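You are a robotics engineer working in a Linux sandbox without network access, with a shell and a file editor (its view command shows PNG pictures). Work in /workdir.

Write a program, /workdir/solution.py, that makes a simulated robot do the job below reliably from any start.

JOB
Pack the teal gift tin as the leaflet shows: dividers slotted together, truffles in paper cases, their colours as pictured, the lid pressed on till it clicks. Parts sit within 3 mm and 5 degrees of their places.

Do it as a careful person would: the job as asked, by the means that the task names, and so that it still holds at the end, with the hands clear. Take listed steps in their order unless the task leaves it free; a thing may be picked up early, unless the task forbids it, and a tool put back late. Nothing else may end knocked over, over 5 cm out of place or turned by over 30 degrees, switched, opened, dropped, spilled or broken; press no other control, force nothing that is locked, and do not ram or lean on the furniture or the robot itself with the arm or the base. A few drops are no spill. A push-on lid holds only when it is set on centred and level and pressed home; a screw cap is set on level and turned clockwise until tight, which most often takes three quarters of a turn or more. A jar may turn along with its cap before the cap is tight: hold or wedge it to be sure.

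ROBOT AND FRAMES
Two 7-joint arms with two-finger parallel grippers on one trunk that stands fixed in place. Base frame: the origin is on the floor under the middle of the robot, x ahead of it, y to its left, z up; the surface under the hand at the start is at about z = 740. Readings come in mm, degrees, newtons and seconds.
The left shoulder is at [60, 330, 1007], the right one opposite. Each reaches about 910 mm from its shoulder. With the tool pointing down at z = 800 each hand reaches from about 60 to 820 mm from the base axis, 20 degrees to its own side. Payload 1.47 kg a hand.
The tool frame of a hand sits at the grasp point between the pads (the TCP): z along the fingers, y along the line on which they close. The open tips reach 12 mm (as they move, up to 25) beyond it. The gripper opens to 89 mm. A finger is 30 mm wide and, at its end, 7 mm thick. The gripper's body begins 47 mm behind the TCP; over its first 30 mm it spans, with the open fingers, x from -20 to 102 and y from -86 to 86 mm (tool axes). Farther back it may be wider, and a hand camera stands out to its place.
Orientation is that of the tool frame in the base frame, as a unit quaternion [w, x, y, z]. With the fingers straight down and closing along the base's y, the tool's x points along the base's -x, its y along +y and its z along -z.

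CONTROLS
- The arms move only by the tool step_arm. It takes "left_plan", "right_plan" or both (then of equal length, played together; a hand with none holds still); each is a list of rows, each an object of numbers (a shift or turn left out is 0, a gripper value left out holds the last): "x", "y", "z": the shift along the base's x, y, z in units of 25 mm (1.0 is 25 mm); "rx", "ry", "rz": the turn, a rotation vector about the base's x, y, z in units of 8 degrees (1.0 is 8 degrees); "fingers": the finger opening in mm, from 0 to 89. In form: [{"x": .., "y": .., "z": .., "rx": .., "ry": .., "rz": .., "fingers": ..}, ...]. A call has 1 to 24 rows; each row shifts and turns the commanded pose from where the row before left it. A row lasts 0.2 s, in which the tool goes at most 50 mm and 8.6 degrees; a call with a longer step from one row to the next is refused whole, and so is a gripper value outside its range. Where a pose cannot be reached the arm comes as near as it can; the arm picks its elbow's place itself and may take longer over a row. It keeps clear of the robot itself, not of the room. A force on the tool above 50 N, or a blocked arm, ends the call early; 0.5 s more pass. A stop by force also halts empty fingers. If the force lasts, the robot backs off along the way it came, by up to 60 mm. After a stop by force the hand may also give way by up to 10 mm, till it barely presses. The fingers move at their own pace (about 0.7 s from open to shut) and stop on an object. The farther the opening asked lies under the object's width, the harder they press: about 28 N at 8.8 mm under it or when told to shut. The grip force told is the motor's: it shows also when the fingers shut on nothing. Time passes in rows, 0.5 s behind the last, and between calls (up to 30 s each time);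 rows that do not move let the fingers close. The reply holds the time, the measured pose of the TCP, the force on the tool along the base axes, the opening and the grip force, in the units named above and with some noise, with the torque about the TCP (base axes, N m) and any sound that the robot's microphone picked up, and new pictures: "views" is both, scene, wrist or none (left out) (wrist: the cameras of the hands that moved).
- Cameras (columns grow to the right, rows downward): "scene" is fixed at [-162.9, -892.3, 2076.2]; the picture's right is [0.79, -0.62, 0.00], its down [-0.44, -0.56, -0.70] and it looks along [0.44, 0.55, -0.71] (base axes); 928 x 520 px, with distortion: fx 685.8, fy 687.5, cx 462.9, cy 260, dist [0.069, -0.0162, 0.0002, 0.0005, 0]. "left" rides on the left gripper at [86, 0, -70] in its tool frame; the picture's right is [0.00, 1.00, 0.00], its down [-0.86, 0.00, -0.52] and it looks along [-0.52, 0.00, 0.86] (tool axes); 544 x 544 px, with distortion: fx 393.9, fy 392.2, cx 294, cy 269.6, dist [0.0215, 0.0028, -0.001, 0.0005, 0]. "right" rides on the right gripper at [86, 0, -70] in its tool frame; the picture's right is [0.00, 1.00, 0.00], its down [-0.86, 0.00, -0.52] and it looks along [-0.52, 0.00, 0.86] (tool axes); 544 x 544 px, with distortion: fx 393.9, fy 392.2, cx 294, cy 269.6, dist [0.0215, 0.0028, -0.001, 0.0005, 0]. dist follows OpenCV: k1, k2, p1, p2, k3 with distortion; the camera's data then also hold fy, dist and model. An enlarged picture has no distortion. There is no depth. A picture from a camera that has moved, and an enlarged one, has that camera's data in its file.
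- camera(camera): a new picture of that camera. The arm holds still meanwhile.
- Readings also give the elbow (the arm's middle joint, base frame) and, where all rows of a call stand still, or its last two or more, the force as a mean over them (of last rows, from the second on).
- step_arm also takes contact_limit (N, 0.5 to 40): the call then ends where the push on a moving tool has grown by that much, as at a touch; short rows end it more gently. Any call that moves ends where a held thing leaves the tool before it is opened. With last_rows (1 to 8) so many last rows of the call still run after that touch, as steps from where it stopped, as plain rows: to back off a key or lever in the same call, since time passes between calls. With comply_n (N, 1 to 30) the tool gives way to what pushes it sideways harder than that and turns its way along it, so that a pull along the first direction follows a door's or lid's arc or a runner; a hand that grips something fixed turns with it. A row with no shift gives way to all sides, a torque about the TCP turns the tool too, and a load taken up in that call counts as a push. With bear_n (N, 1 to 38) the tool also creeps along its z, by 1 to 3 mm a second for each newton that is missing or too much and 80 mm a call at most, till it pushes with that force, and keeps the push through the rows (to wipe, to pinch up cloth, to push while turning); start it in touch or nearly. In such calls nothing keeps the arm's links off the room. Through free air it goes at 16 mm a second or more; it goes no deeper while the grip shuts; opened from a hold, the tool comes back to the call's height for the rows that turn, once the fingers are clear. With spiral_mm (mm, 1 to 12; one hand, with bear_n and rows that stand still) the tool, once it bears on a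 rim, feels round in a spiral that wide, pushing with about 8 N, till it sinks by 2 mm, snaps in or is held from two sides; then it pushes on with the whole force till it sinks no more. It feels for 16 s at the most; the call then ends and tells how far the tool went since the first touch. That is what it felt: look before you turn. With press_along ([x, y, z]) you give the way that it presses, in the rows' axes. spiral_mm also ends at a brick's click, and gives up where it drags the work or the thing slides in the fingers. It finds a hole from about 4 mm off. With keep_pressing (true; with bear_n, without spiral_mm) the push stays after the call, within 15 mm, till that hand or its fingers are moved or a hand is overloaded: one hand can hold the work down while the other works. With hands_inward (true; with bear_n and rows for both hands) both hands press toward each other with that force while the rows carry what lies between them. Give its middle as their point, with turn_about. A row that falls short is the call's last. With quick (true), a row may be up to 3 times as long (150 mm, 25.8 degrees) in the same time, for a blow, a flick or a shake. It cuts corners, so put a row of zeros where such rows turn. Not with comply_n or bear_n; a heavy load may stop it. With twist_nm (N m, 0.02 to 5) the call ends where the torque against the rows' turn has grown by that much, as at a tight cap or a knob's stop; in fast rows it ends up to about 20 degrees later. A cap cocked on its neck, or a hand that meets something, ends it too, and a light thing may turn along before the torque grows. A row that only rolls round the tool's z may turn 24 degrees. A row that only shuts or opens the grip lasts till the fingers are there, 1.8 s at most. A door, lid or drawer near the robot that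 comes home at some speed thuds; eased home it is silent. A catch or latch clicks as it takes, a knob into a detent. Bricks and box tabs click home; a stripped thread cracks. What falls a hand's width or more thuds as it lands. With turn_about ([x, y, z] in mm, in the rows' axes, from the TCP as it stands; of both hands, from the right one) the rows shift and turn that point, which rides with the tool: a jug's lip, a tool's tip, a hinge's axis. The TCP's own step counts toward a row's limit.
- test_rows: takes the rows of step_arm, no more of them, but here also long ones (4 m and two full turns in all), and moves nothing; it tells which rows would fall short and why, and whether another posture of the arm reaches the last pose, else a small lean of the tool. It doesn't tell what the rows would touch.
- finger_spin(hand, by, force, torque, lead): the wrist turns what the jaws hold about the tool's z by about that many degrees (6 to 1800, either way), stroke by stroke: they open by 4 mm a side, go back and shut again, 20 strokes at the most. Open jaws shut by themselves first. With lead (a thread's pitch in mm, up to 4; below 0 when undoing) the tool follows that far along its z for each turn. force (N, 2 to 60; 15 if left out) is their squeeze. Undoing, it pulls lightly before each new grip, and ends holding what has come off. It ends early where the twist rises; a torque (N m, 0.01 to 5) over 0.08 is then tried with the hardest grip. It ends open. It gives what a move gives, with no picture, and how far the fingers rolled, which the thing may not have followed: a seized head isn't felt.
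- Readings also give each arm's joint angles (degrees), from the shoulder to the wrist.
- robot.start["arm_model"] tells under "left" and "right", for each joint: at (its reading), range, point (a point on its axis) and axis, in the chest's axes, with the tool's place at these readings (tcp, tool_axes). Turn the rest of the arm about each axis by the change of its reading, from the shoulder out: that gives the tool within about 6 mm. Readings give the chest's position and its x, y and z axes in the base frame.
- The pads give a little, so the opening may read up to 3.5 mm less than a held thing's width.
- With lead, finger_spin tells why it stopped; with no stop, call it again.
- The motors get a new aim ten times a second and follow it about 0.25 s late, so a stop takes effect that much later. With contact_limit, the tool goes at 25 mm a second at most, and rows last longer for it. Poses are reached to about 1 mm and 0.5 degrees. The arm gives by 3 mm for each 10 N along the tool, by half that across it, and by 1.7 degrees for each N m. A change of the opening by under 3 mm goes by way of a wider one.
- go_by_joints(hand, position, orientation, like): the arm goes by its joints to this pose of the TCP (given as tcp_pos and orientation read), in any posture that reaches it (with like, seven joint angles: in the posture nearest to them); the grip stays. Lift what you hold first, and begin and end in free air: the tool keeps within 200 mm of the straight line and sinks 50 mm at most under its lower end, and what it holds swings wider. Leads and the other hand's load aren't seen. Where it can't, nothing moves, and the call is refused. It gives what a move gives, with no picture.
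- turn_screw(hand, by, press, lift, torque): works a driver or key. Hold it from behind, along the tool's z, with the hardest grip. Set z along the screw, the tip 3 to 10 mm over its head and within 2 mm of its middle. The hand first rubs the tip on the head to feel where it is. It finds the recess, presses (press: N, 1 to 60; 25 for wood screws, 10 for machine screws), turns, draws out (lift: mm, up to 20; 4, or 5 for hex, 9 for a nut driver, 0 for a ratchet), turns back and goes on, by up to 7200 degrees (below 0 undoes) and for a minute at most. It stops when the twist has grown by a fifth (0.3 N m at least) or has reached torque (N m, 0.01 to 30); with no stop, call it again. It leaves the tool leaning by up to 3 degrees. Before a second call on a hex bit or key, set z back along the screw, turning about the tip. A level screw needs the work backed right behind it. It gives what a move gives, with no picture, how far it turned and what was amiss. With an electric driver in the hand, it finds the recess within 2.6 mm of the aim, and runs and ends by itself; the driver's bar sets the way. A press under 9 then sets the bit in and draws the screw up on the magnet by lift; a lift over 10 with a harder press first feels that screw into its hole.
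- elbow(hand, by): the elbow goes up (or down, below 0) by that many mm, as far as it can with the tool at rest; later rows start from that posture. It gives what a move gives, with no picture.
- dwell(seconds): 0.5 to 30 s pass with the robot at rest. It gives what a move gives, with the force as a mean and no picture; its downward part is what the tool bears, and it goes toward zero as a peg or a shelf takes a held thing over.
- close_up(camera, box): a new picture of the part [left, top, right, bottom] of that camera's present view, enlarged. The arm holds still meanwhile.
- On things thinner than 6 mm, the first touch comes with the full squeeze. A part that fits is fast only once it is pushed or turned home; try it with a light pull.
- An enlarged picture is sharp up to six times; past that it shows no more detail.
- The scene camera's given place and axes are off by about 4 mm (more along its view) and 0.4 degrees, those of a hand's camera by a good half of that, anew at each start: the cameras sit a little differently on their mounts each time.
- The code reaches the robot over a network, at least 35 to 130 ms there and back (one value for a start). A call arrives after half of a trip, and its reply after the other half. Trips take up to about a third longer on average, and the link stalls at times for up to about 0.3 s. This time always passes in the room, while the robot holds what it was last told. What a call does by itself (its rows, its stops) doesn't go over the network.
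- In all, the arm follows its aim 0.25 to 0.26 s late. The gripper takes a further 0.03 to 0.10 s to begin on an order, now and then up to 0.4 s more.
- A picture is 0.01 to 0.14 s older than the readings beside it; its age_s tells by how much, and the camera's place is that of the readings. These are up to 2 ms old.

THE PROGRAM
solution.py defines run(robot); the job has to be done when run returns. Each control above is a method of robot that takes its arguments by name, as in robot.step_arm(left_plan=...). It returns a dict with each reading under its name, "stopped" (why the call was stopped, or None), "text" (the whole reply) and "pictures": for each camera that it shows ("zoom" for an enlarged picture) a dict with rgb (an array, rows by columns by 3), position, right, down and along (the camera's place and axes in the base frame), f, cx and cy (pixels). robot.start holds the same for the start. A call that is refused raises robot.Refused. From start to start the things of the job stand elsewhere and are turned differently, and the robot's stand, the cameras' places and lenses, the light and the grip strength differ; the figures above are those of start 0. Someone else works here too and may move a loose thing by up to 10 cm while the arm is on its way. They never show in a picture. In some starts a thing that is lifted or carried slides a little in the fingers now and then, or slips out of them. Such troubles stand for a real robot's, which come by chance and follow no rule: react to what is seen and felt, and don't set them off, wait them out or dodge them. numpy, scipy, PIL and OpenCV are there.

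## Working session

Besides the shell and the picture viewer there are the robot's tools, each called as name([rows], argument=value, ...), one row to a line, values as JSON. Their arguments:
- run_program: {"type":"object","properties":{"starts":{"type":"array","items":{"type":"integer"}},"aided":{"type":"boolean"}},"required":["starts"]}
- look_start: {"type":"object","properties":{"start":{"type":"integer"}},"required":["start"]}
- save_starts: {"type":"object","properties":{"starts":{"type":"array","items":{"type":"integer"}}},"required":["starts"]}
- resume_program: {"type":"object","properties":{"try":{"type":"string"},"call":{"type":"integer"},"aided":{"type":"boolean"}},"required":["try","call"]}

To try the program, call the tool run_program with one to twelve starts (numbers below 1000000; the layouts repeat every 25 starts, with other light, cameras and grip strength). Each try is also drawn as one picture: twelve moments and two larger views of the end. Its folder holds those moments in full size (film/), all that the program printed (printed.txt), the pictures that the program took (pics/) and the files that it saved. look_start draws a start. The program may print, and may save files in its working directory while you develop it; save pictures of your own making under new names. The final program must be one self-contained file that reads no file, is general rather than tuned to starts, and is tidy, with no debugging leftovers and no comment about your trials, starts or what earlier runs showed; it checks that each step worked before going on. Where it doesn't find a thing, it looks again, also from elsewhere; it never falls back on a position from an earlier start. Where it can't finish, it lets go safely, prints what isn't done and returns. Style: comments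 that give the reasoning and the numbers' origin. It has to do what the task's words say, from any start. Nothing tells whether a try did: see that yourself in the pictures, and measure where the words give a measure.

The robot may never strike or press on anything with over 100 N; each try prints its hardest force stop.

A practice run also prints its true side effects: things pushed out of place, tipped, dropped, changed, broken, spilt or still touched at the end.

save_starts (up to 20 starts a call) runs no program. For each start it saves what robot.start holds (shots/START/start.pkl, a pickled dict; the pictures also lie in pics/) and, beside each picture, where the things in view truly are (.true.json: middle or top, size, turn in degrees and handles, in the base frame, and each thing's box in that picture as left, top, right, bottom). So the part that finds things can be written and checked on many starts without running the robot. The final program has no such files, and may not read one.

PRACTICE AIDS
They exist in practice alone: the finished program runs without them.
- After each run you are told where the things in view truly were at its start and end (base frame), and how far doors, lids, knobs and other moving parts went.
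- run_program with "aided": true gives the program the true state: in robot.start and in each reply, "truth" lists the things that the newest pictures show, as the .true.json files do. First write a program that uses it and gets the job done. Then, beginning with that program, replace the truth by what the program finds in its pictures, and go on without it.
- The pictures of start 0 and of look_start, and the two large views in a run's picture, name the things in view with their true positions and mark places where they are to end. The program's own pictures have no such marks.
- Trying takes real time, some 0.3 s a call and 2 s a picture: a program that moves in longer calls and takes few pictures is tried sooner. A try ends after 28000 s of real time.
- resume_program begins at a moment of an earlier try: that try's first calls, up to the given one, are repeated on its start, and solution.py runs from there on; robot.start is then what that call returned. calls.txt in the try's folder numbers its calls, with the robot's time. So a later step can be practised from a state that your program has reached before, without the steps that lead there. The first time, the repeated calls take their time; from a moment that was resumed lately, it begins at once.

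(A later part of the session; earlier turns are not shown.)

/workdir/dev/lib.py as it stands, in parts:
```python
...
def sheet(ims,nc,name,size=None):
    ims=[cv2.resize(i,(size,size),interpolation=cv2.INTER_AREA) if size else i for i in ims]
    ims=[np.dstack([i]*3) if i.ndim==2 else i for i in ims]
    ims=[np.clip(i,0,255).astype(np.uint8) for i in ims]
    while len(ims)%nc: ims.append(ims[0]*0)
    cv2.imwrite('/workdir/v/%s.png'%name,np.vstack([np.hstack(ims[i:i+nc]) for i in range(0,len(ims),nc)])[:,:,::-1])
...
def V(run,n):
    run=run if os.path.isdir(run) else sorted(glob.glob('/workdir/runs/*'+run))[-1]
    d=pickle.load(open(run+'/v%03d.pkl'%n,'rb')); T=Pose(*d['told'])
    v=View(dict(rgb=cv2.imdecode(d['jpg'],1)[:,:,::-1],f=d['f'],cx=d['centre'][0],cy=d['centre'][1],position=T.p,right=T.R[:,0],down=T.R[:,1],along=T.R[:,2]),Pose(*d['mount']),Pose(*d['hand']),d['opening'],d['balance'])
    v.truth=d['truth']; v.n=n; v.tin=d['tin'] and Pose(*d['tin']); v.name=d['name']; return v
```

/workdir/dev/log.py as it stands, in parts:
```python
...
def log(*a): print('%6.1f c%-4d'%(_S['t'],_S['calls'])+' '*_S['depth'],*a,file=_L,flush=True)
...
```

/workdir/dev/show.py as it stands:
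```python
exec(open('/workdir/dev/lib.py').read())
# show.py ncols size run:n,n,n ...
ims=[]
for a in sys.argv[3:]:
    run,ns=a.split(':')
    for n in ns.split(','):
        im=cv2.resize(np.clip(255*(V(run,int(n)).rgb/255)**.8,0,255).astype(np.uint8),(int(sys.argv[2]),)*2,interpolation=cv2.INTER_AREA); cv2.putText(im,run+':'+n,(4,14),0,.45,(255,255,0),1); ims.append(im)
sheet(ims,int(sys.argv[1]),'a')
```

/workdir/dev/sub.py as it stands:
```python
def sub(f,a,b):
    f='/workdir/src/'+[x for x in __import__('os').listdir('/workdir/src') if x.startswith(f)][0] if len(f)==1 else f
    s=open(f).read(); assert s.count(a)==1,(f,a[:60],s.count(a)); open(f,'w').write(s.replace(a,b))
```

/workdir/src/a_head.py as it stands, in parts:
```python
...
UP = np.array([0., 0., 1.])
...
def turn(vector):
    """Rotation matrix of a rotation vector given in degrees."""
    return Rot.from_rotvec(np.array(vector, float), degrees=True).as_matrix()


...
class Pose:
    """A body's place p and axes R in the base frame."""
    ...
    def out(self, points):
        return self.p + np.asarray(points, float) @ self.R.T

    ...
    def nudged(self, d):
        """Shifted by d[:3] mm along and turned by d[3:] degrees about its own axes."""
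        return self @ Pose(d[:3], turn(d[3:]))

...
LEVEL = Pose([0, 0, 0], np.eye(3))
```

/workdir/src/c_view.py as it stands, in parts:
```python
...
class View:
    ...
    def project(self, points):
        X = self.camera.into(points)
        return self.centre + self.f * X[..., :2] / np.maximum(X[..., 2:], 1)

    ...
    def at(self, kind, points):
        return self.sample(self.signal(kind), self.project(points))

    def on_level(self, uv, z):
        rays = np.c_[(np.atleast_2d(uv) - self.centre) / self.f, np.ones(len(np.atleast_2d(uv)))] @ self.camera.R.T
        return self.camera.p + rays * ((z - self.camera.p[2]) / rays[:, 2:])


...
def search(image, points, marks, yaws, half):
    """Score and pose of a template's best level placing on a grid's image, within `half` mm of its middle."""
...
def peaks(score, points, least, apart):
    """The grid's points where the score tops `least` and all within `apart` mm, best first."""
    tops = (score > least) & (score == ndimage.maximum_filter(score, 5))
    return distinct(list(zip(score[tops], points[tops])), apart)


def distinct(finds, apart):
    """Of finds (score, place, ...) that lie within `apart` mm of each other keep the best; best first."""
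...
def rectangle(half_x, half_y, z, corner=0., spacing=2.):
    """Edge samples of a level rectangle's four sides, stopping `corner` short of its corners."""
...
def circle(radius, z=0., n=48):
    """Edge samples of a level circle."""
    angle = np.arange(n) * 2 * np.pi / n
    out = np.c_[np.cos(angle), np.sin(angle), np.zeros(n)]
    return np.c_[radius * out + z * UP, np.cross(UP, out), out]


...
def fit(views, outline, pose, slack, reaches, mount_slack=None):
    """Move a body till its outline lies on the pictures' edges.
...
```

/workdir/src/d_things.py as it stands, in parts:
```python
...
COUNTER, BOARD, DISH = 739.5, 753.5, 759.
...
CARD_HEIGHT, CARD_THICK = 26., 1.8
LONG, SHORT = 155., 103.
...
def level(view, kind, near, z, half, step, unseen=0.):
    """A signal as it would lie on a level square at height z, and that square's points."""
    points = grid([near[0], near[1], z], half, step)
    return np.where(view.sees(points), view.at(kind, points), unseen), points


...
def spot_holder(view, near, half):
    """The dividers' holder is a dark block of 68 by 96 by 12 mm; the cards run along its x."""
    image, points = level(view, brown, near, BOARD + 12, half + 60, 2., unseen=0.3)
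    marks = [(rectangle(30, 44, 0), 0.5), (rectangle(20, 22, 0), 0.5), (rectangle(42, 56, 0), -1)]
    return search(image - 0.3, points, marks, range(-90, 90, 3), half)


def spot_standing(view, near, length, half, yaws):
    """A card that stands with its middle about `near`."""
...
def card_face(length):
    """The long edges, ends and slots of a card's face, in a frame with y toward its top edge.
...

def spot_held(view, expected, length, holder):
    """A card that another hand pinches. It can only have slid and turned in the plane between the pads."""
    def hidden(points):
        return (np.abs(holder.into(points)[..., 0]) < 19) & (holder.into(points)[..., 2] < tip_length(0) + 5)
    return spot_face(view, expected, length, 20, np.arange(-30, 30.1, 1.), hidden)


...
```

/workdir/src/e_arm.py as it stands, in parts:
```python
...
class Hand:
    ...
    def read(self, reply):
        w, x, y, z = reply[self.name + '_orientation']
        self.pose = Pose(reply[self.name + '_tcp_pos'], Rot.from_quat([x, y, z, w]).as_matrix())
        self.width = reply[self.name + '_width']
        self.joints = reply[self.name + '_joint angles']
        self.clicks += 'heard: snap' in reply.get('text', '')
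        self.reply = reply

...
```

run_program(starts=[3,4,9,13,18,20,23,24], aided=true)

```text
start 3: the program ran to its end; ended at 322 s after 183 calls; force stops 0; side effects: none; picture: runs/030_start3/film.png
truly, at the start (base frame, mm): gift tin middle [481.0, -78.0, 776.0], turned -83.0 degrees; long divider middle [745.0, 275.0, 771.0], turned -90.0 degrees; short divider middle [673.0, 275.0, 771.0], turned -90.0 degrees; short divider middle [709.0, 275.0, 771.0], turned -90.0 degrees; paper case middle [538.0, 143.0, 763.0], turned 72.0 degrees; dark truffle middle [664.0, -117.0, 774.0], turned -90.0 degrees; paper case middle [814.0, 326.0, 749.0], turned 90.0 degrees; coconut truffle middle [604.0, -117.0, 774.0], turned -40.0 degrees; paper case middle [581.0, 340.0, 763.0], turned 145.0 degrees; pistachio truffle middle [664.0, -233.0, 774.0], turned 10.0 degrees; paper case middle [679.0, 410.0, 763.0], turned 89.0 degrees; pistachio truffle middle [604.0, -175.0, 774.0], turned 60.0 degrees; paper case middle [563.0, 427.0, 763.0], turned -179.0 degrees; coconut truffle middle [604.0, -233.0, 774.0], turned 110.0 degrees; paper case middle [456.0, 401.0, 763.0], turned -150.0 degrees; dark truffle middle [664.0, -175.0, 774.0], turned 160.0 degrees
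truly, at the end (base frame, mm): gift tin middle [507.0, 2.0, 776.0], turned -103.0 degrees; long divider middle [746.0, 276.0, 771.0], turned -90.0 degrees; short divider middle [673.0, 275.0, 771.0], turned -90.0 degrees; short divider middle [569.0, 110.0, 779.0], turned -106.0 degrees; paper case middle [538.0, 143.0, 763.0], turned 72.0 degrees; dark truffle middle [664.0, -117.0, 774.0], turned -90.0 degrees; paper case middle [814.0, 326.0, 749.0], turned 90.0 degrees; coconut truffle middle [604.0, -117.0, 774.0], turned -40.0 degrees; paper case middle [581.0, 340.0, 763.0], turned 145.0 degrees; pistachio truffle middle [664.0, -233.0, 774.0], turned 10.0 degrees; pistachio truffle middle [604.0, -175.0, 774.0], turned 60.0 degrees; paper case middle [563.0, 427.0, 763.0], turned -179.0 degrees; coconut truffle middle [604.0, -233.0, 774.0], turned 110.0 degrees; paper case middle [456.0, 401.0, 763.0], turned -150.0 degrees; dark truffle middle [664.0, -175.0, 774.0], turned 160.0 degrees; clear lid middle [693.0, 104.0, 771.0], turned -168.0 degrees
t=322 calls=183 pics=48

start 4: the program ran to its end; ended at 245 s after 145 calls; force stops 0; side effects: none; picture: runs/030_start4/film.png
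truly, at the start (base frame, mm): gift tin middle [503.0, 9.0, 776.0], turned -65.0 degrees; long divider middle [745.0, 225.0, 771.0], turned -90.0 degrees; short divider middle [673.0, 225.0, 771.0], turned -90.0 degrees; short divider middle [709.0, 225.0, 771.0], turned -90.0 degrees; paper case middle [568.0, 152.0, 763.0], turned 164.0 degrees; dark truffle middle [664.0, -167.0, 774.0], turned -90.0 degrees; paper case middle [601.0, 254.0, 763.0], turned -159.0 degrees; coconut truffle middle [604.0, -167.0, 774.0], turned -40.0 degrees; paper case middle [529.0, 326.0, 763.0], turned -27.0 degrees; pistachio truffle middle [664.0, -283.0, 774.0], turned 10.0 degrees; paper case middle [684.0, 358.0, 763.0], turned 89.0 degrees; pistachio truffle middle [604.0, -225.0, 774.0], turned 60.0 degrees; paper case middle [616.0, 387.0, 763.0], turned 125.0 degrees; coconut truffle middle [604.0, -283.0, 774.0], turned 110.0 degrees; paper case middle [455.0, 239.0, 763.0], turned -39.0 degrees; dark truffle middle [664.0, -225.0, 774.0], turned 160.0 degrees
truly, at the end (base frame, mm): gift tin middle [503.0, 9.0, 776.0], turned -65.0 degrees; long divider middle [744.0, 226.0, 771.0], turned -89.0 degrees; short divider middle [562.0, 80.0, 755.0], turned -81.0 degrees; short divider middle [721.0, 225.0, 767.0], turned -89.0 degrees; paper case middle [567.0, 154.0, 763.0], turned 167.0 degrees; dark truffle middle [664.0, -167.0, 774.0], turned -90.0 degrees; paper case middle [601.0, 254.0, 763.0], turned -159.0 degrees; coconut truffle middle [604.0, -167.0, 774.0], turned -40.0 degrees; paper case middle [529.0, 326.0, 763.0], turned -27.0 degrees; pistachio truffle middle [664.0, -283.0, 774.0], turned 10.0 degrees; paper case middle [684.0, 358.0, 763.0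], turned 89.0 degrees; pistachio truffle middle [604.0, -225.0, 774.0], turned 60.0 degrees; paper case middle [616.0, 387.0, 763.0], turned 125.0 degrees; coconut truffle middle [604.0, -283.0, 774.0], turned 110.0 degrees; paper case middle [455.0, 239.0, 763.0], turned -39.0 degrees; dark truffle middle [664.0, -225.0, 774.0], turned 160.0 degrees
t=245 calls=145 pics=38

start 9: the program ran to its end; ended at 235 s after 139 calls; force stops 0; side effects: none; picture: runs/030_start9/film.png
truly, at the start (base frame, mm): gift tin middle [539.0, 10.0, 776.0], turned -90.0 degrees; long divider middle [745.0, 225.0, 771.0], turned -90.0 degrees; short divider middle [673.0, 225.0, 771.0], turned -90.0 degrees; short divider middle [709.0, 225.0, 771.0], turned -90.0 degrees; paper case middle [552.0, 133.0, 763.0], turned -169.0 degrees; dark truffle middle [664.0, -167.0, 774.0], turned -90.0 degrees; paper case middle [440.0, 94.0, 763.0], turned -71.0 degrees; coconut truffle middle [604.0, -167.0, 774.0], turned -40.0 degrees; paper case middle [533.0, 252.0, 763.0], turned -62.0 degrees; pistachio truffle middle [664.0, -283.0, 774.0], turned 10.0 degrees; paper case middle [454.0, 319.0, 763.0], turned -116.0 degrees; pistachio truffle middle [604.0, -225.0, 774.0], turned 60.0 degrees; paper case middle [453.0, 190.0, 763.0], turned -32.0 degrees; coconut truffle middle [604.0, -283.0, 774.0], turned 110.0 degrees; paper case middle [637.0, 360.0, 763.0], turned -4.0 degrees; dark truffle middle [664.0, -225.0, 774.0], turned 160.0 degrees
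truly, at the end (base frame, mm): gift tin middle [539.0, 10.0, 776.0], turned -90.0 degrees; long divider middle [728.0, 224.0, 767.0], turned -90.0 degrees; short divider middle [673.0, 225.0, 771.0], turned -90.0 degrees; short divider middle [687.0, 219.0, 767.0], turned -90.0 degrees; paper case middle [552.0, 133.0, 763.0], turned -169.0 degrees; paper case middle [440.0, 94.0, 763.0], turned -71.0 degrees; paper case middle [533.0, 252.0, 763.0], turned -62.0 degrees; pistachio truffle middle [664.0, -283.0, 774.0], turned 10.0 degrees; paper case middle [454.0, 319.0, 763.0], turned -116.0 degrees; paper case middle [453.0, 190.0, 763.0], turned -32.0 degrees; paper case middle [637.0, 360.0, 763.0], turned -4.0 degrees; dark truffle middle [664.0, -225.0, 774.0], turned 160.0 degrees; clear lid middle [699.0, 10.0, 771.0], turned -90.0 degrees; card holder middle [709.0, 225.0, 760.0], turned -90.0 degrees; beech pastry board middle [614.0, 10.0, 747.0], turned -90.0 degrees; gift tin leaflet middle [896.0, 10.0, 873.0], turned -90.0 degrees
t=234 calls=139 pics=38

start 13: the program ran to its end; ended at 233 s after 134 calls; force stops 0; side effects: none; picture: runs/030_start13/film.png
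truly, at the start (base frame, mm): gift tin middle [519.0, 53.0, 776.0], turned -2.0 degrees; long divider middle [745.0, 225.0, 771.0], turned -90.0 degrees; short divider middle [673.0, 225.0, 771.0], turned -90.0 degrees; short divider middle [709.0, 225.0, 771.0], turned -90.0 degrees; paper case middle [529.0, 160.0, 763.0], turned -90.0 degrees; dark truffle middle [664.0, -167.0, 774.0], turned -90.0 degrees; paper case middle [596.0, 365.0, 763.0], turned 42.0 degrees; coconut truffle middle [604.0, -167.0, 774.0], turned -40.0 degrees; paper case middle [436.0, 191.0, 763.0], turned -129.0 degrees; pistachio truffle middle [664.0, -283.0, 774.0], turned 10.0 degrees; paper case middle [690.0, 321.0, 763.0], turned 113.0 degrees; pistachio truffle middle [604.0, -225.0, 774.0], turned 60.0 degrees; paper case middle [547.0, 227.0, 763.0], turned 59.0 degrees; coconut truffle middle [604.0, -283.0, 774.0], turned 110.0 degrees; paper case middle [456.0, 356.0, 763.0], turned -78.0 degrees; dark truffle middle [664.0, -225.0, 774.0], turned 160.0 degrees
truly, at the end (base frame, mm): gift tin middle [519.0, 53.0, 776.0], turned -2.0 degrees; long divider middle [743.0, 224.0, 771.0], turned -91.0 degrees; short divider middle [671.0, 226.0, 771.0], turned -91.0 degrees; short divider middle [707.0, 228.0, 771.0], turned -91.0 degrees; paper case middle [529.0, 160.0, 763.0], turned -90.0 degrees; dark truffle middle [664.0, -167.0, 774.0], turned -90.0 degrees; paper case middle [596.0, 365.0, 763.0], turned 42.0 degrees; coconut truffle middle [604.0, -167.0, 774.0], turned -40.0 degrees; paper case middle [436.0, 191.0, 763.0], turned -129.0 degrees; pistachio truffle middle [664.0, -283.0, 774.0], turned 10.0 degrees; paper case middle [690.0, 321.0, 763.0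], turned 113.0 degrees; pistachio truffle middle [604.0, -225.0, 774.0], turned 60.0 degrees; paper case middle [547.0, 227.0, 763.0], turned 59.0 degrees; coconut truffle middle [604.0, -283.0, 774.0], turned 110.0 degrees; paper case middle [456.0, 356.0, 763.0], turned -78.0 degrees; dark truffle middle [664.0, -225.0, 774.0], turned 160.0 degrees
t=233 calls=134 pics=34

start 18: the program ran to its end; ended at 229 s after 136 calls; force stops 0; side effects: none; picture: runs/030_start18/film.png
truly, at the start (base frame, mm): gift tin middle [528.0, 141.0, 776.0], turned -101.0 degrees; long divider middle [741.0, 383.0, 771.0], turned -90.0 degrees; short divider middle [669.0, 382.0, 771.0], turned -90.0 degrees; short divider middle [705.0, 383.0, 771.0], turned -90.0 degrees; paper case middle [599.0, 426.0, 763.0], turned 17.0 degrees; dark truffle middle [661.0, -10.0, 774.0], turned -90.0 degrees; paper case middle [447.0, 494.0, 763.0], turned 47.0 degrees; coconut truffle middle [601.0, -10.0, 774.0], turned -40.0 degrees; paper case middle [512.0, 493.0, 763.0], turned 3.0 degrees; pistachio truffle middle [662.0, -126.0, 774.0], turned 10.0 degrees; paper case middle [655.0, 499.0, 763.0], turned 97.0 degrees; pistachio truffle middle [602.0, -68.0, 774.0], turned 60.0 degrees; paper case middle [613.0, 307.0, 763.0], turned -48.0 degrees; coconut truffle middle [602.0, -126.0, 774.0], turned 110.0 degrees; paper case middle [446.0, 382.0, 763.0], turned 137.0 degrees; dark truffle middle [662.0, -68.0, 774.0], turned 160.0 degrees
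truly, at the end (base frame, mm): gift tin middle [528.0, 141.0, 776.0], turned -101.0 degrees; long divider middle [728.0, 382.0, 767.0], turned -90.0 degrees; short divider middle [669.0, 383.0, 771.0], turned -90.0 degrees; short divider middle [716.0, 383.0, 769.0], turned -90.0 degrees; paper case middle [599.0, 426.0, 763.0], turned 17.0 degrees; dark truffle middle [661.0, -10.0, 774.0], turned -90.0 degrees; paper case middle [447.0, 494.0, 763.0], turned 47.0 degrees; coconut truffle middle [601.0, -10.0, 774.0], turned -40.0 degrees; paper case middle [512.0, 493.0, 763.0], turned 3.0 degrees; pistachio truffle middle [662.0, -126.0, 774.0], turned 10.0 degrees; paper case middle [655.0, 499.0, 763.0], turned 97.0 degrees; pistachio truffle middle [602.0, -68.0, 774.0], turned 60.0 degrees; paper case middle [613.0, 307.0, 763.0], turned -48.0 degrees; coconut truffle middle [602.0, -126.0, 774.0], turned 110.0 degrees; paper case middle [446.0, 382.0, 763.0], turned 137.0 degrees; dark truffle middle [662.0, -68.0, 774.0], turned 160.0 degrees
t=228 calls=136 pics=38

start 20: the program ran to its end; ended at 240 s after 140 calls; force stops 0; side effects: none; picture: runs/030_start20/film.png
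truly, at the start (base frame, mm): gift tin middle [513.0, 74.0, 776.0], turned 113.0 degrees; long divider middle [745.0, 275.0, 771.0], turned -90.0 degrees; short divider middle [673.0, 275.0, 771.0], turned -90.0 degrees; short divider middle [709.0, 275.0, 771.0], turned -90.0 degrees; paper case middle [613.0, 290.0, 763.0], turned -147.0 degrees; dark truffle middle [664.0, -117.0, 774.0], turned -90.0 degrees; paper case middle [495.0, 278.0, 763.0], turned 11.0 degrees; coconut truffle middle [604.0, -117.0, 774.0], turned -40.0 degrees; paper case middle [449.0, 359.0, 763.0], turned -18.0 degrees; pistachio truffle middle [664.0, -233.0, 774.0], turned 10.0 degrees; paper case middle [603.0, 218.0, 763.0], turned 76.0 degrees; pistachio truffle middle [604.0, -175.0, 774.0], turned 60.0 degrees; paper case middle [697.0, 363.0, 763.0], turned -91.0 degrees; coconut truffle middle [604.0, -233.0, 774.0], turned 110.0 degrees; paper case middle [627.0, 372.0, 763.0], turned 162.0 degrees; dark truffle middle [664.0, -175.0, 774.0], turned 160.0 degrees
truly, at the end (base frame, mm): gift tin middle [513.0, 74.0, 776.0], turned 113.0 degrees; long divider middle [745.0, 275.0, 771.0], turned -90.0 degrees; short divider middle [665.0, 268.0, 779.0], turned -90.0 degrees; short divider middle [703.0, 275.0, 776.0], turned -90.0 degrees; paper case middle [613.0, 290.0, 763.0], turned -147.0 degrees; dark truffle middle [664.0, -117.0, 774.0], turned -90.0 degrees; paper case middle [495.0, 278.0, 763.0], turned 11.0 degrees; coconut truffle middle [604.0, -117.0, 774.0], turned -40.0 degrees; paper case middle [449.0, 359.0, 763.0], turned -18.0 degrees; pistachio truffle middle [664.0, -233.0, 774.0], turned 10.0 degrees; paper case middle [603.0, 218.0,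 763.0], turned 76.0 degrees; pistachio truffle middle [604.0, -175.0, 774.0], turned 60.0 degrees; paper case middle [697.0, 363.0, 763.0], turned -91.0 degrees; paper case middle [627.0, 372.0, 763.0], turned 162.0 degrees; dark truffle middle [664.0, -175.0, 774.0], turned 160.0 degrees; clear lid middle [693.0, 54.0, 771.0], turned -102.0 degrees
t=240 calls=140 pics=38

start 23: the program ran to its end; ended at 229 s after 145 calls; force stops 0; side effects: none; picture: runs/030_start23/film.png
truly, at the start (base frame, mm): gift tin middle [539.0, 10.0, 776.0], turned -90.0 degrees; long divider middle [745.0, 225.0, 771.0], turned -90.0 degrees; short divider middle [673.0, 225.0, 771.0], turned -90.0 degrees; short divider middle [709.0, 225.0, 771.0], turned -90.0 degrees; paper case middle [436.0, 106.0, 763.0], turned 80.0 degrees; dark truffle middle [664.0, -167.0, 774.0], turned -90.0 degrees; paper case middle [442.0, 209.0, 763.0], turned 108.0 degrees; coconut truffle middle [604.0, -167.0, 774.0], turned -40.0 degrees; paper case middle [546.0, 366.0, 763.0], turned 135.0 degrees; pistachio truffle middle [664.0, -283.0, 774.0], turned 10.0 degrees; paper case middle [568.0, 252.0, 763.0], turned -37.0 degrees; pistachio truffle middle [604.0, -225.0, 774.0], turned 60.0 degrees; paper case middle [445.0, 321.0, 763.0], turned 121.0 degrees; coconut truffle middle [604.0, -283.0, 774.0], turned 110.0 degrees; paper case middle [654.0, 351.0, 763.0], turned -90.0 degrees; dark truffle middle [664.0, -225.0, 774.0], turned 160.0 degrees
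truly, at the end (base frame, mm): gift tin middle [539.0, 10.0, 776.0], turned -90.0 degrees; long divider middle [745.0, 225.0, 771.0], turned -90.0 degrees; short divider middle [673.0, 225.0, 771.0], turned -90.0 degrees; short divider middle [722.0, 227.0, 767.0], turned -90.0 degrees; paper case middle [436.0, 106.0, 763.0], turned 80.0 degrees; dark truffle middle [664.0, -167.0, 774.0], turned -90.0 degrees; paper case middle [442.0, 209.0, 763.0], turned 108.0 degrees; paper case middle [546.0, 366.0, 763.0], turned 135.0 degrees; pistachio truffle middle [664.0, -283.0, 774.0], turned 10.0 degrees; paper case middle [568.0, 252.0, 763.0], turned -37.0 degrees; pistachio truffle middle [604.0, -225.0, 774.0], turned 60.0 degrees; paper case middle [445.0, 321.0, 763.0], turned 121.0 degrees; coconut truffle middle [604.0, -283.0, 774.0], turned 110.0 degrees; paper case middle [654.0, 351.0, 763.0], turned -90.0 degrees; clear lid middle [699.0, 10.0, 771.0], turned -90.0 degrees; card holder middle [709.0, 225.0, 760.0], turned -90.0 degrees
t=229 calls=145 pics=36

start 24: the program ran to its end; ended at 285 s after 168 calls; force stops 0; side effects: none; picture: runs/030_start24/film.png
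truly, at the start (base frame, mm): gift tin middle [452.0, 36.0, 776.0], turned 63.0 degrees; long divider middle [745.0, 325.0, 771.0], turned -90.0 degrees; short divider middle [673.0, 325.0, 771.0], turned -90.0 degrees; short divider middle [709.0, 325.0, 771.0], turned -90.0 degrees; paper case middle [448.0, 322.0, 763.0], turned -123.0 degrees; dark truffle middle [664.0, -67.0, 774.0], turned -90.0 degrees; paper case middle [579.0, 171.0, 763.0], turned -107.0 degrees; coconut truffle middle [604.0, -67.0, 774.0], turned -40.0 degrees; paper case middle [595.0, 331.0, 763.0], turned -82.0 degrees; pistachio truffle middle [664.0, -183.0, 774.0], turned 10.0 degrees; paper case middle [618.0, 245.0, 763.0], turned -76.0 degrees; pistachio truffle middle [604.0, -125.0, 774.0], turned 60.0 degrees; paper case middle [547.0, 491.0, 763.0], turned 126.0 degrees; coconut truffle middle [604.0, -183.0, 774.0], turned 110.0 degrees; paper case middle [501.0, 187.0, 763.0], turned -136.0 degrees; dark truffle middle [664.0, -125.0, 774.0], turned 160.0 degrees
truly, at the end (base frame, mm): gift tin middle [486.0, 36.0, 776.0], turned 63.0 degrees; long divider middle [746.0, 325.0, 771.0], turned -91.0 degrees; short divider middle [674.0, 325.0, 771.0], turned -91.0 degrees; short divider middle [703.0, 321.0, 779.0], turned -91.0 degrees; paper case middle [448.0, 322.0, 763.0], turned -123.0 degrees; dark truffle middle [664.0, -67.0, 774.0], turned -90.0 degrees; paper case middle [579.0, 171.0, 763.0], turned -107.0 degrees; coconut truffle middle [604.0, -67.0, 774.0], turned -40.0 degrees; paper case middle [595.0, 331.0, 763.0], turned -82.0 degrees; pistachio truffle middle [664.0, -183.0, 774.0], turned 10.0 degrees; paper case middle [618.0, 245.0,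 763.0], turned -76.0 degrees; pistachio truffle middle [604.0, -125.0, 774.0], turned 60.0 degrees; paper case middle [547.0, 491.0, 763.0], turned 126.0 degrees; coconut truffle middle [604.0, -183.0, 774.0], turned 110.0 degrees; paper case middle [501.0, 187.0, 763.0], turned -136.0 degrees; dark truffle middle [664.0, -125.0, 774.0], turned 160.0 degrees
t=284 calls=168 pics=42
```

```bash
cd /workdir && for f in runs/030_start*; do echo $f; grep -E "DROP|LOOK|trouble|Error|ELBOW|REFUSED" $f/log.txt | cut -c14-130; done
```

```text
runs/030_start13
 DROP rise 17
 DROP low
 DROP rise 50
runs/030_start18
 DROP rise 32
LOOK 21 22 l [728.0, 382.0, 767.0] -90.0 90
 DROP rise 34
LOOK 30 31 s [716.0, 383.0, 769.0] -90.0 90
 DROP rise 39
runs/030_start20
 DROP rise 36
 DROP rise 5
LOOK 28 29 s [703.0, 275.0, 776.0] -90.0 31
 DROP travel 2
LOOK 37 38 s [665.0, 268.0, 779.0] -90.0 0
runs/030_start23
 DROP rise 48
 DROP travel 1
LOOK 28 29 s [722.0, 227.0, 767.0] -90.0 90
 DROP rise 39
runs/030_start24
 DROP low
 DROP travel 2
LOOK 34 35 s [703.0, 321.0, 779.0] -91.0 0
 DROP low
runs/030_start3
 DROP rise 25
 DROP low
 DROP travel 8
LOOK 47 48 s [569.0, 110.0, 779.0] -106.0 91
runs/030_start4
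 DROP low
 DROP rise 38
LOOK 28 29 s [721.0, 225.0, 767.0] -89.0 90
 DROP travel 6
LOOK 37 38 s [562.0, 80.0, 755.0] -81.0 90
runs/030_start9
 DROP travel 2
LOOK 21 22 l [728.0, 224.0, 767.0] -90.0 90
 DROP rise 22
 DROP travel 1
LOOK 37 38 s [687.0, 219.0, 767.0] -90.0 90
```

```bash
cd /workdir && rm -f v/a.png && python3 dev/show.py 4 330 030_start18:21,30 030_start20:28,37 030_start23:28 030_start24:34 030_start3:47 030_start4:28,37 030_start9:21,37,38; grep -h "CARDS" runs/030_start{13,18,9}/log.txt | cut -c14-170
```

```text
CARDS 20 l [744.0, 224.0, 771.0] y-91 t0; s [672.0, 225.0, 771.0] y-91 t0; s [708.0, 225.0, 771.0] y-91 t0
CARDS 27 l [743.0, 224.0, 771.0] y-91 t0; s [672.0, 226.0, 771.0] y-91 t0; s [707.0, 225.0, 771.0] y-91 t0
CARDS 34 l [743.0, 224.0, 771.0] y-91 t0; s [671.0, 226.0, 771.0] y-91 t0; s [707.0, 228.0, 771.0] y-91 t0
CARDS 20 l [728.0, 382.0, 767.0] y-90 t90; s [669.0, 382.0, 771.0] y-90 t0; s [705.0, 383.0, 771.0] y-90 t0
CARDS 29 l [728.0, 382.0, 767.0] y-90 t90; s [669.0, 382.0, 771.0] y-90 t0; s [716.0, 383.0, 769.0] y-90 t90
CARDS 38 l [728.0, 382.0, 767.0] y-90 t90; s [669.0, 383.0, 771.0] y-90 t5; s [716.0, 383.0, 769.0] y-90 t90
CARDS 20 l [728.0, 224.0, 767.0] y-90 t90; s [673.0, 225.0, 771.0] y-90 t0; s [709.0, 225.0, 771.0] y-90 t0
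CARDS 29 l [728.0, 224.0, 767.0] y-90 t90; s [673.0, 225.0, 771.0] y-90 t0; s [709.0, 227.0, 771.0] y-90 t0
CARDS 36 l [728.0, 224.0, 767.0] y-90 t90; s [673.0, 225.0, 771.0] y-90 t0; s [687.0, 219.0, 767.0] y-90 t90
```

View /workdir/v/a.png

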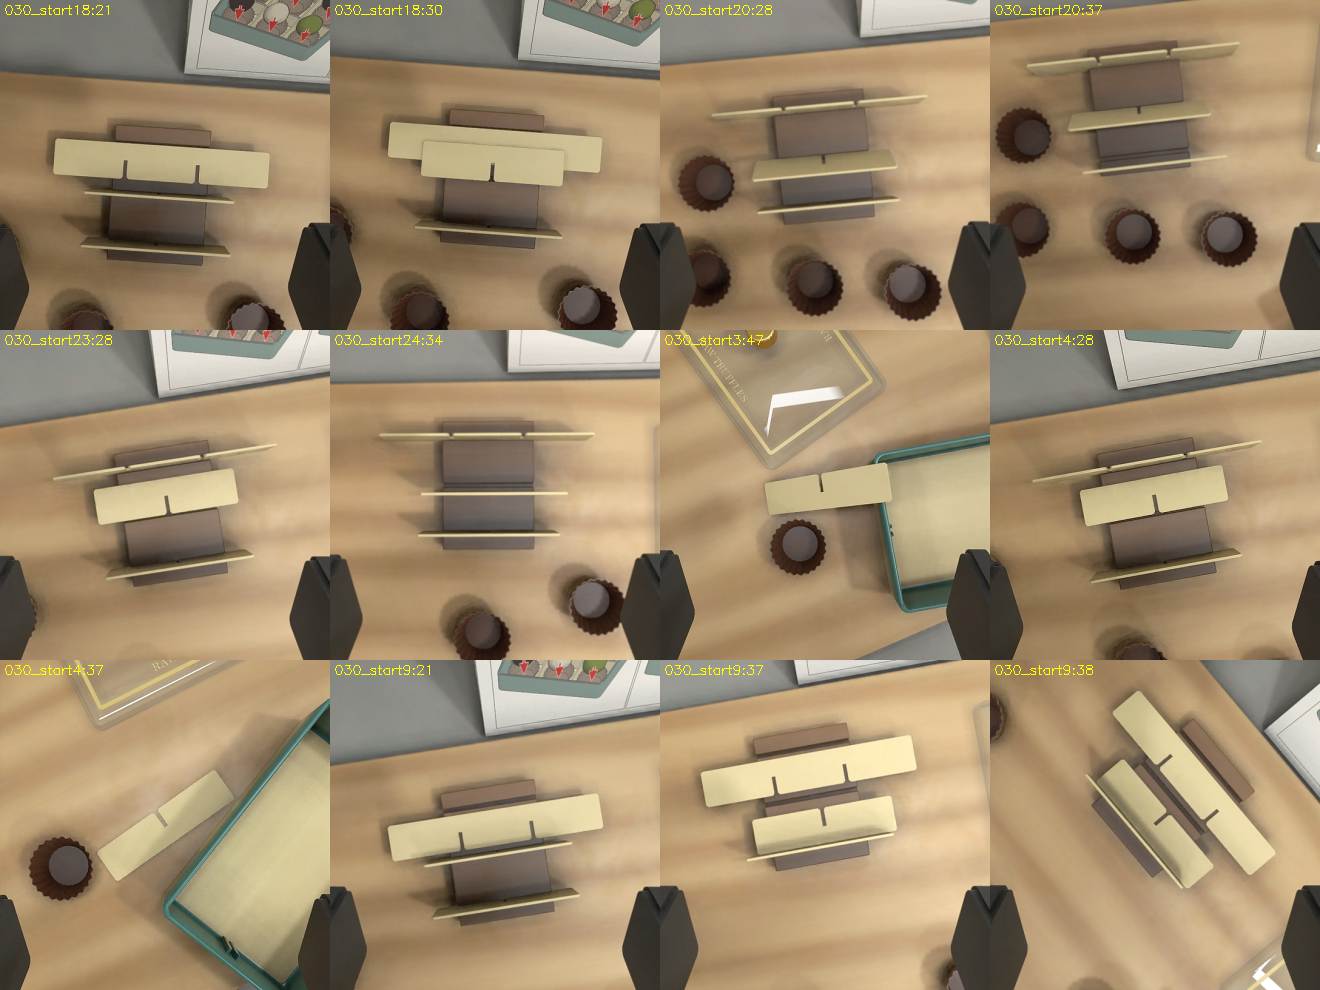

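```bash
cd /workdir && cat > /tmp/ed.py <<'P'
exec(open('dev/sub.py').read())
sub('d','''def spot_held(view''','''def spot_lying(view, near, half):
    """Where cards may lie: patches of their colour that are wider than a standing card looks."""
    image, points = level(view, card, near, BOARD + 8, half, 2.)
    return peaks(cv2.GaussianBlur(cv2.erode(image, np.ones((6, 6), np.uint8)), (0, 0), 10), points, 0.1, 40)


def fit_fallen(views, middle, length):
    """A card that has fallen: flat, on the holder, or propped up by an end or an edge. Its slots tell its top."""
    edges, ends, slots = card_face(length)
    image, points = level(views[0], card, middle, BOARD + 8, length / 2 + 70, 1.5)
    marks = [(rectangle(length / 2 - 4, y, 0), 0.5) for y in (3, 8)] + [(rectangle(length / 2 + 5, 18, 0), -0.5)]
    _, flat = search(image, points, marks, range(-90, 90, 3), 50)
    face, share = LEVEL, 0.
    for lean in ([0, 0, 0], [0, 25, 0], [0, -25, 0], [50, 0, 0], [-50, 0, 0]):
        for z in (BOARD - 6, BOARD + 6, BOARD + 20):
            start = Pose(views[0].on_level(views[0].project(flat.p), z)[0], flat.R @ turn(lean))
            found = fit(views, lambda eye: [(np.vstack([edges, ends, ends]), gilt, 0.05)], start, [8, 8, 8, 15, 15, 5], [8, 5, 3, 1.5])
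            if found[1] > share + 0.02:
                face, share = found

    def slotted(way):
        inside, beside = (views[0].at(colour, way.out(slots[:, :3] + side * slots[:, 6:9])) for side in (1.25, -3))
        return np.linalg.norm(inside - beside, axis=1).mean()
    face = max(face, face.nudged([0, 0, 0, 0, 0, 180]), key=slotted)
    return face.nudged([0, 0, -CARD_THICK / 2, -90, 0, 0]), share


def spot_held(view''')
P
python3 /tmp/ed.py; cat > dev/t_fall.py <<'P'
exec(open('/workdir/dev/lib.py').read())
import re
ims=[]
for run in sorted(glob.glob('runs/%s_start*'%sys.argv[1])):
    L=open(run+'/log.txt').read()
    for m in re.finditer(r'LOOK (\d+) (\d+) (\w) (\[.*\]) (\S+) (\S+)',L):
        vs=[V(run,int(m[1])),V(run,int(m[2]))]; c=np.array(eval(m[4])); n=LONG if m[3]=='l' else SHORT
        leads=distinct([f for k in range(int(m[1])-6,int(m[1])-1) for v in [V(run,k)] for f in spot_lying(v,v.camera.p,260)],25)
        t=time.time(); P,sh=fit_fallen(vs,c+[10,-12,0],n); t=time.time()-t
        sc,h=spot_holder(vs[0],c,30); st=spot_standing(vs[0],h.p+5.5*UP,n,42,h.yaw+np.arange(-6,6.1,.6))
        print(run[5:],m[1],m[3],m[4],m[5],m[6],'| err',(P.p-c).round(1),'yaw %.1f tilt %.1f sh %.2f %.1fs'%(P.yaw,P.tilt,sh,t),'top',P.R[:,2].round(1),'| holder %.2f stand %.2f'%(sc,st[1]),'| leads',[('%.2f'%s,int(np.linalg.norm((p-c)[:2]))) for s,p in leads][:5])
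        im=np.clip(vs[0].rgb,0,255).astype(np.uint8).copy(); F=P.nudged([0,0,0,90,0,0])
        for u in vs[0].project(F.out(np.vstack(card_face(n))[:,:3])): cv2.circle(im,(int(round(u[0])),int(round(u[1]))),1,(255,0,255),-1)
        ims.append(im)
sheet(ims,4,'a',320)
P
rm -f v/a.png; python3 dev/t_fall.py 030
```

```text
030_start18 21 l [728.0, 382.0, 767.0] -90.0 90 | err [-0.   0.5 -0.8] yaw 90.1 tilt 90.1 sh 0.98 1.4s top [-1. -0. -0.] | holder 0.60 stand 0.70 | leads [('0.97', 313), ('0.30', 70), ('0.27', 4), ('0.25', 42)]
030_start18 30 s [716.0, 383.0, 769.0] -90.0 90 | err [ 18.7 -23.1   1.4] yaw -91.4 tilt 148.4 sh 0.66 0.9s top [ 0.5 -0.2 -0.9] | holder 0.56 stand 0.98 | leads [('0.96', 301), ('0.49', 13), ('0.47', 21), ('0.37', 343), ('0.21', 263)]
030_start20 28 s [703.0, 275.0, 776.0] -90.0 31 | err [-0.3  0.5 -0.2] yaw 90.0 tilt 35.8 sh 0.88 0.9s top [-0.6  0.   0.8] | holder 0.72 stand 0.98 | leads [('0.95', 276), ('0.29', 259), ('0.17', 449), ('0.16', 422), ('0.15', 275)]
030_start20 37 s [665.0, 268.0, 779.0] -90.0 0 | err [37.3  7.6 -4. ] yaw 90.1 tilt 38.6 sh 0.91 1.0s top [-0.6 -0.   0.8] | holder 0.63 stand 0.99 | leads [('0.96', 243), ('0.88', 259), ('0.50', 211), ('0.26', 487), ('0.22', 448)]
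030_start23 28 s [722.0, 227.0, 767.0] -90.0 90 | err [-0.1 -0.4 -0.5] yaw -89.7 tilt 92.3 sh 0.98 1.1s top [ 1.  0. -0.] | holder 0.60 stand 0.98 | leads [('0.96', 274), ('0.31', 2), ('0.24', 181), ('0.23', 265), ('0.22', 253)]
030_start24 34 s [703.0, 321.0, 779.0] -91.0 0 | err [-11.  -19.3   5.6] yaw -91.1 tilt 89.3 sh 0.57 1.0s top [ 1. -0.  0.] | holder 0.80 stand 0.99 | leads [('0.96', 346), ('0.41', 479), ('0.41', 830), ('0.39', 744), ('0.37', 549)]
030_start3 47 s [569.0, 110.0, 779.0] -106.0 91 | err [ 0.3 -1.1  0.2] yaw 74.5 tilt 91.4 sh 0.99 1.0s top [-1.   0.3 -0. ] | holder 0.34 stand 0.32 | leads [('0.95', 126), ('0.93', 102), ('0.48', 90), ('0.16', 170), ('0.15', 28)]
030_start4 28 s [721.0, 225.0, 767.0] -89.0 90 | err [ 0.3 -1.  -2. ] yaw -88.8 tilt 90.0 sh 0.98 1.0s top [1. 0. 0.] | holder 0.60 stand 0.98 | leads [('0.96', 305), ('0.37', 262), ('0.27', 16), ('0.25', 232), ('0.25', 13)]
030_start4 37 s [562.0, 80.0, 755.0] -81.0 90 | err [-0.  -0.8 -2.7] yaw 98.8 tilt 91.0 sh 0.98 1.0s top [-1.  -0.2 -0. ] | holder 0.06 stand 0.31 | leads [('0.96', 90), ('0.29', 170), ('0.28', 322), ('0.26', 370), ('0.25', 128)]
030_start9 21 l [728.0, 224.0, 767.0] -90.0 90 | err [-0.4  0.  -0.1] yaw 90.1 tilt 89.8 sh 0.98 1.4s top [-1. -0.  0.] | holder 0.57 stand 0.69 | leads [('0.97', 276), ('0.39', 12), ('0.34', 67), ('0.23', 198), ('0.21', 173)]
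030_start9 37 s [687.0, 219.0, 767.0] -90.0 90 | err [-1.6  5.6 20.9] yaw 89.5 tilt 81.9 sh 0.79 1.1s top [-1.   0.   0.1] | holder 0.47 stand 0.19 | leads [('0.97', 249), ('0.68', 255), ('0.40', 12), ('0.33', 163), ('0.33', 252)]
```

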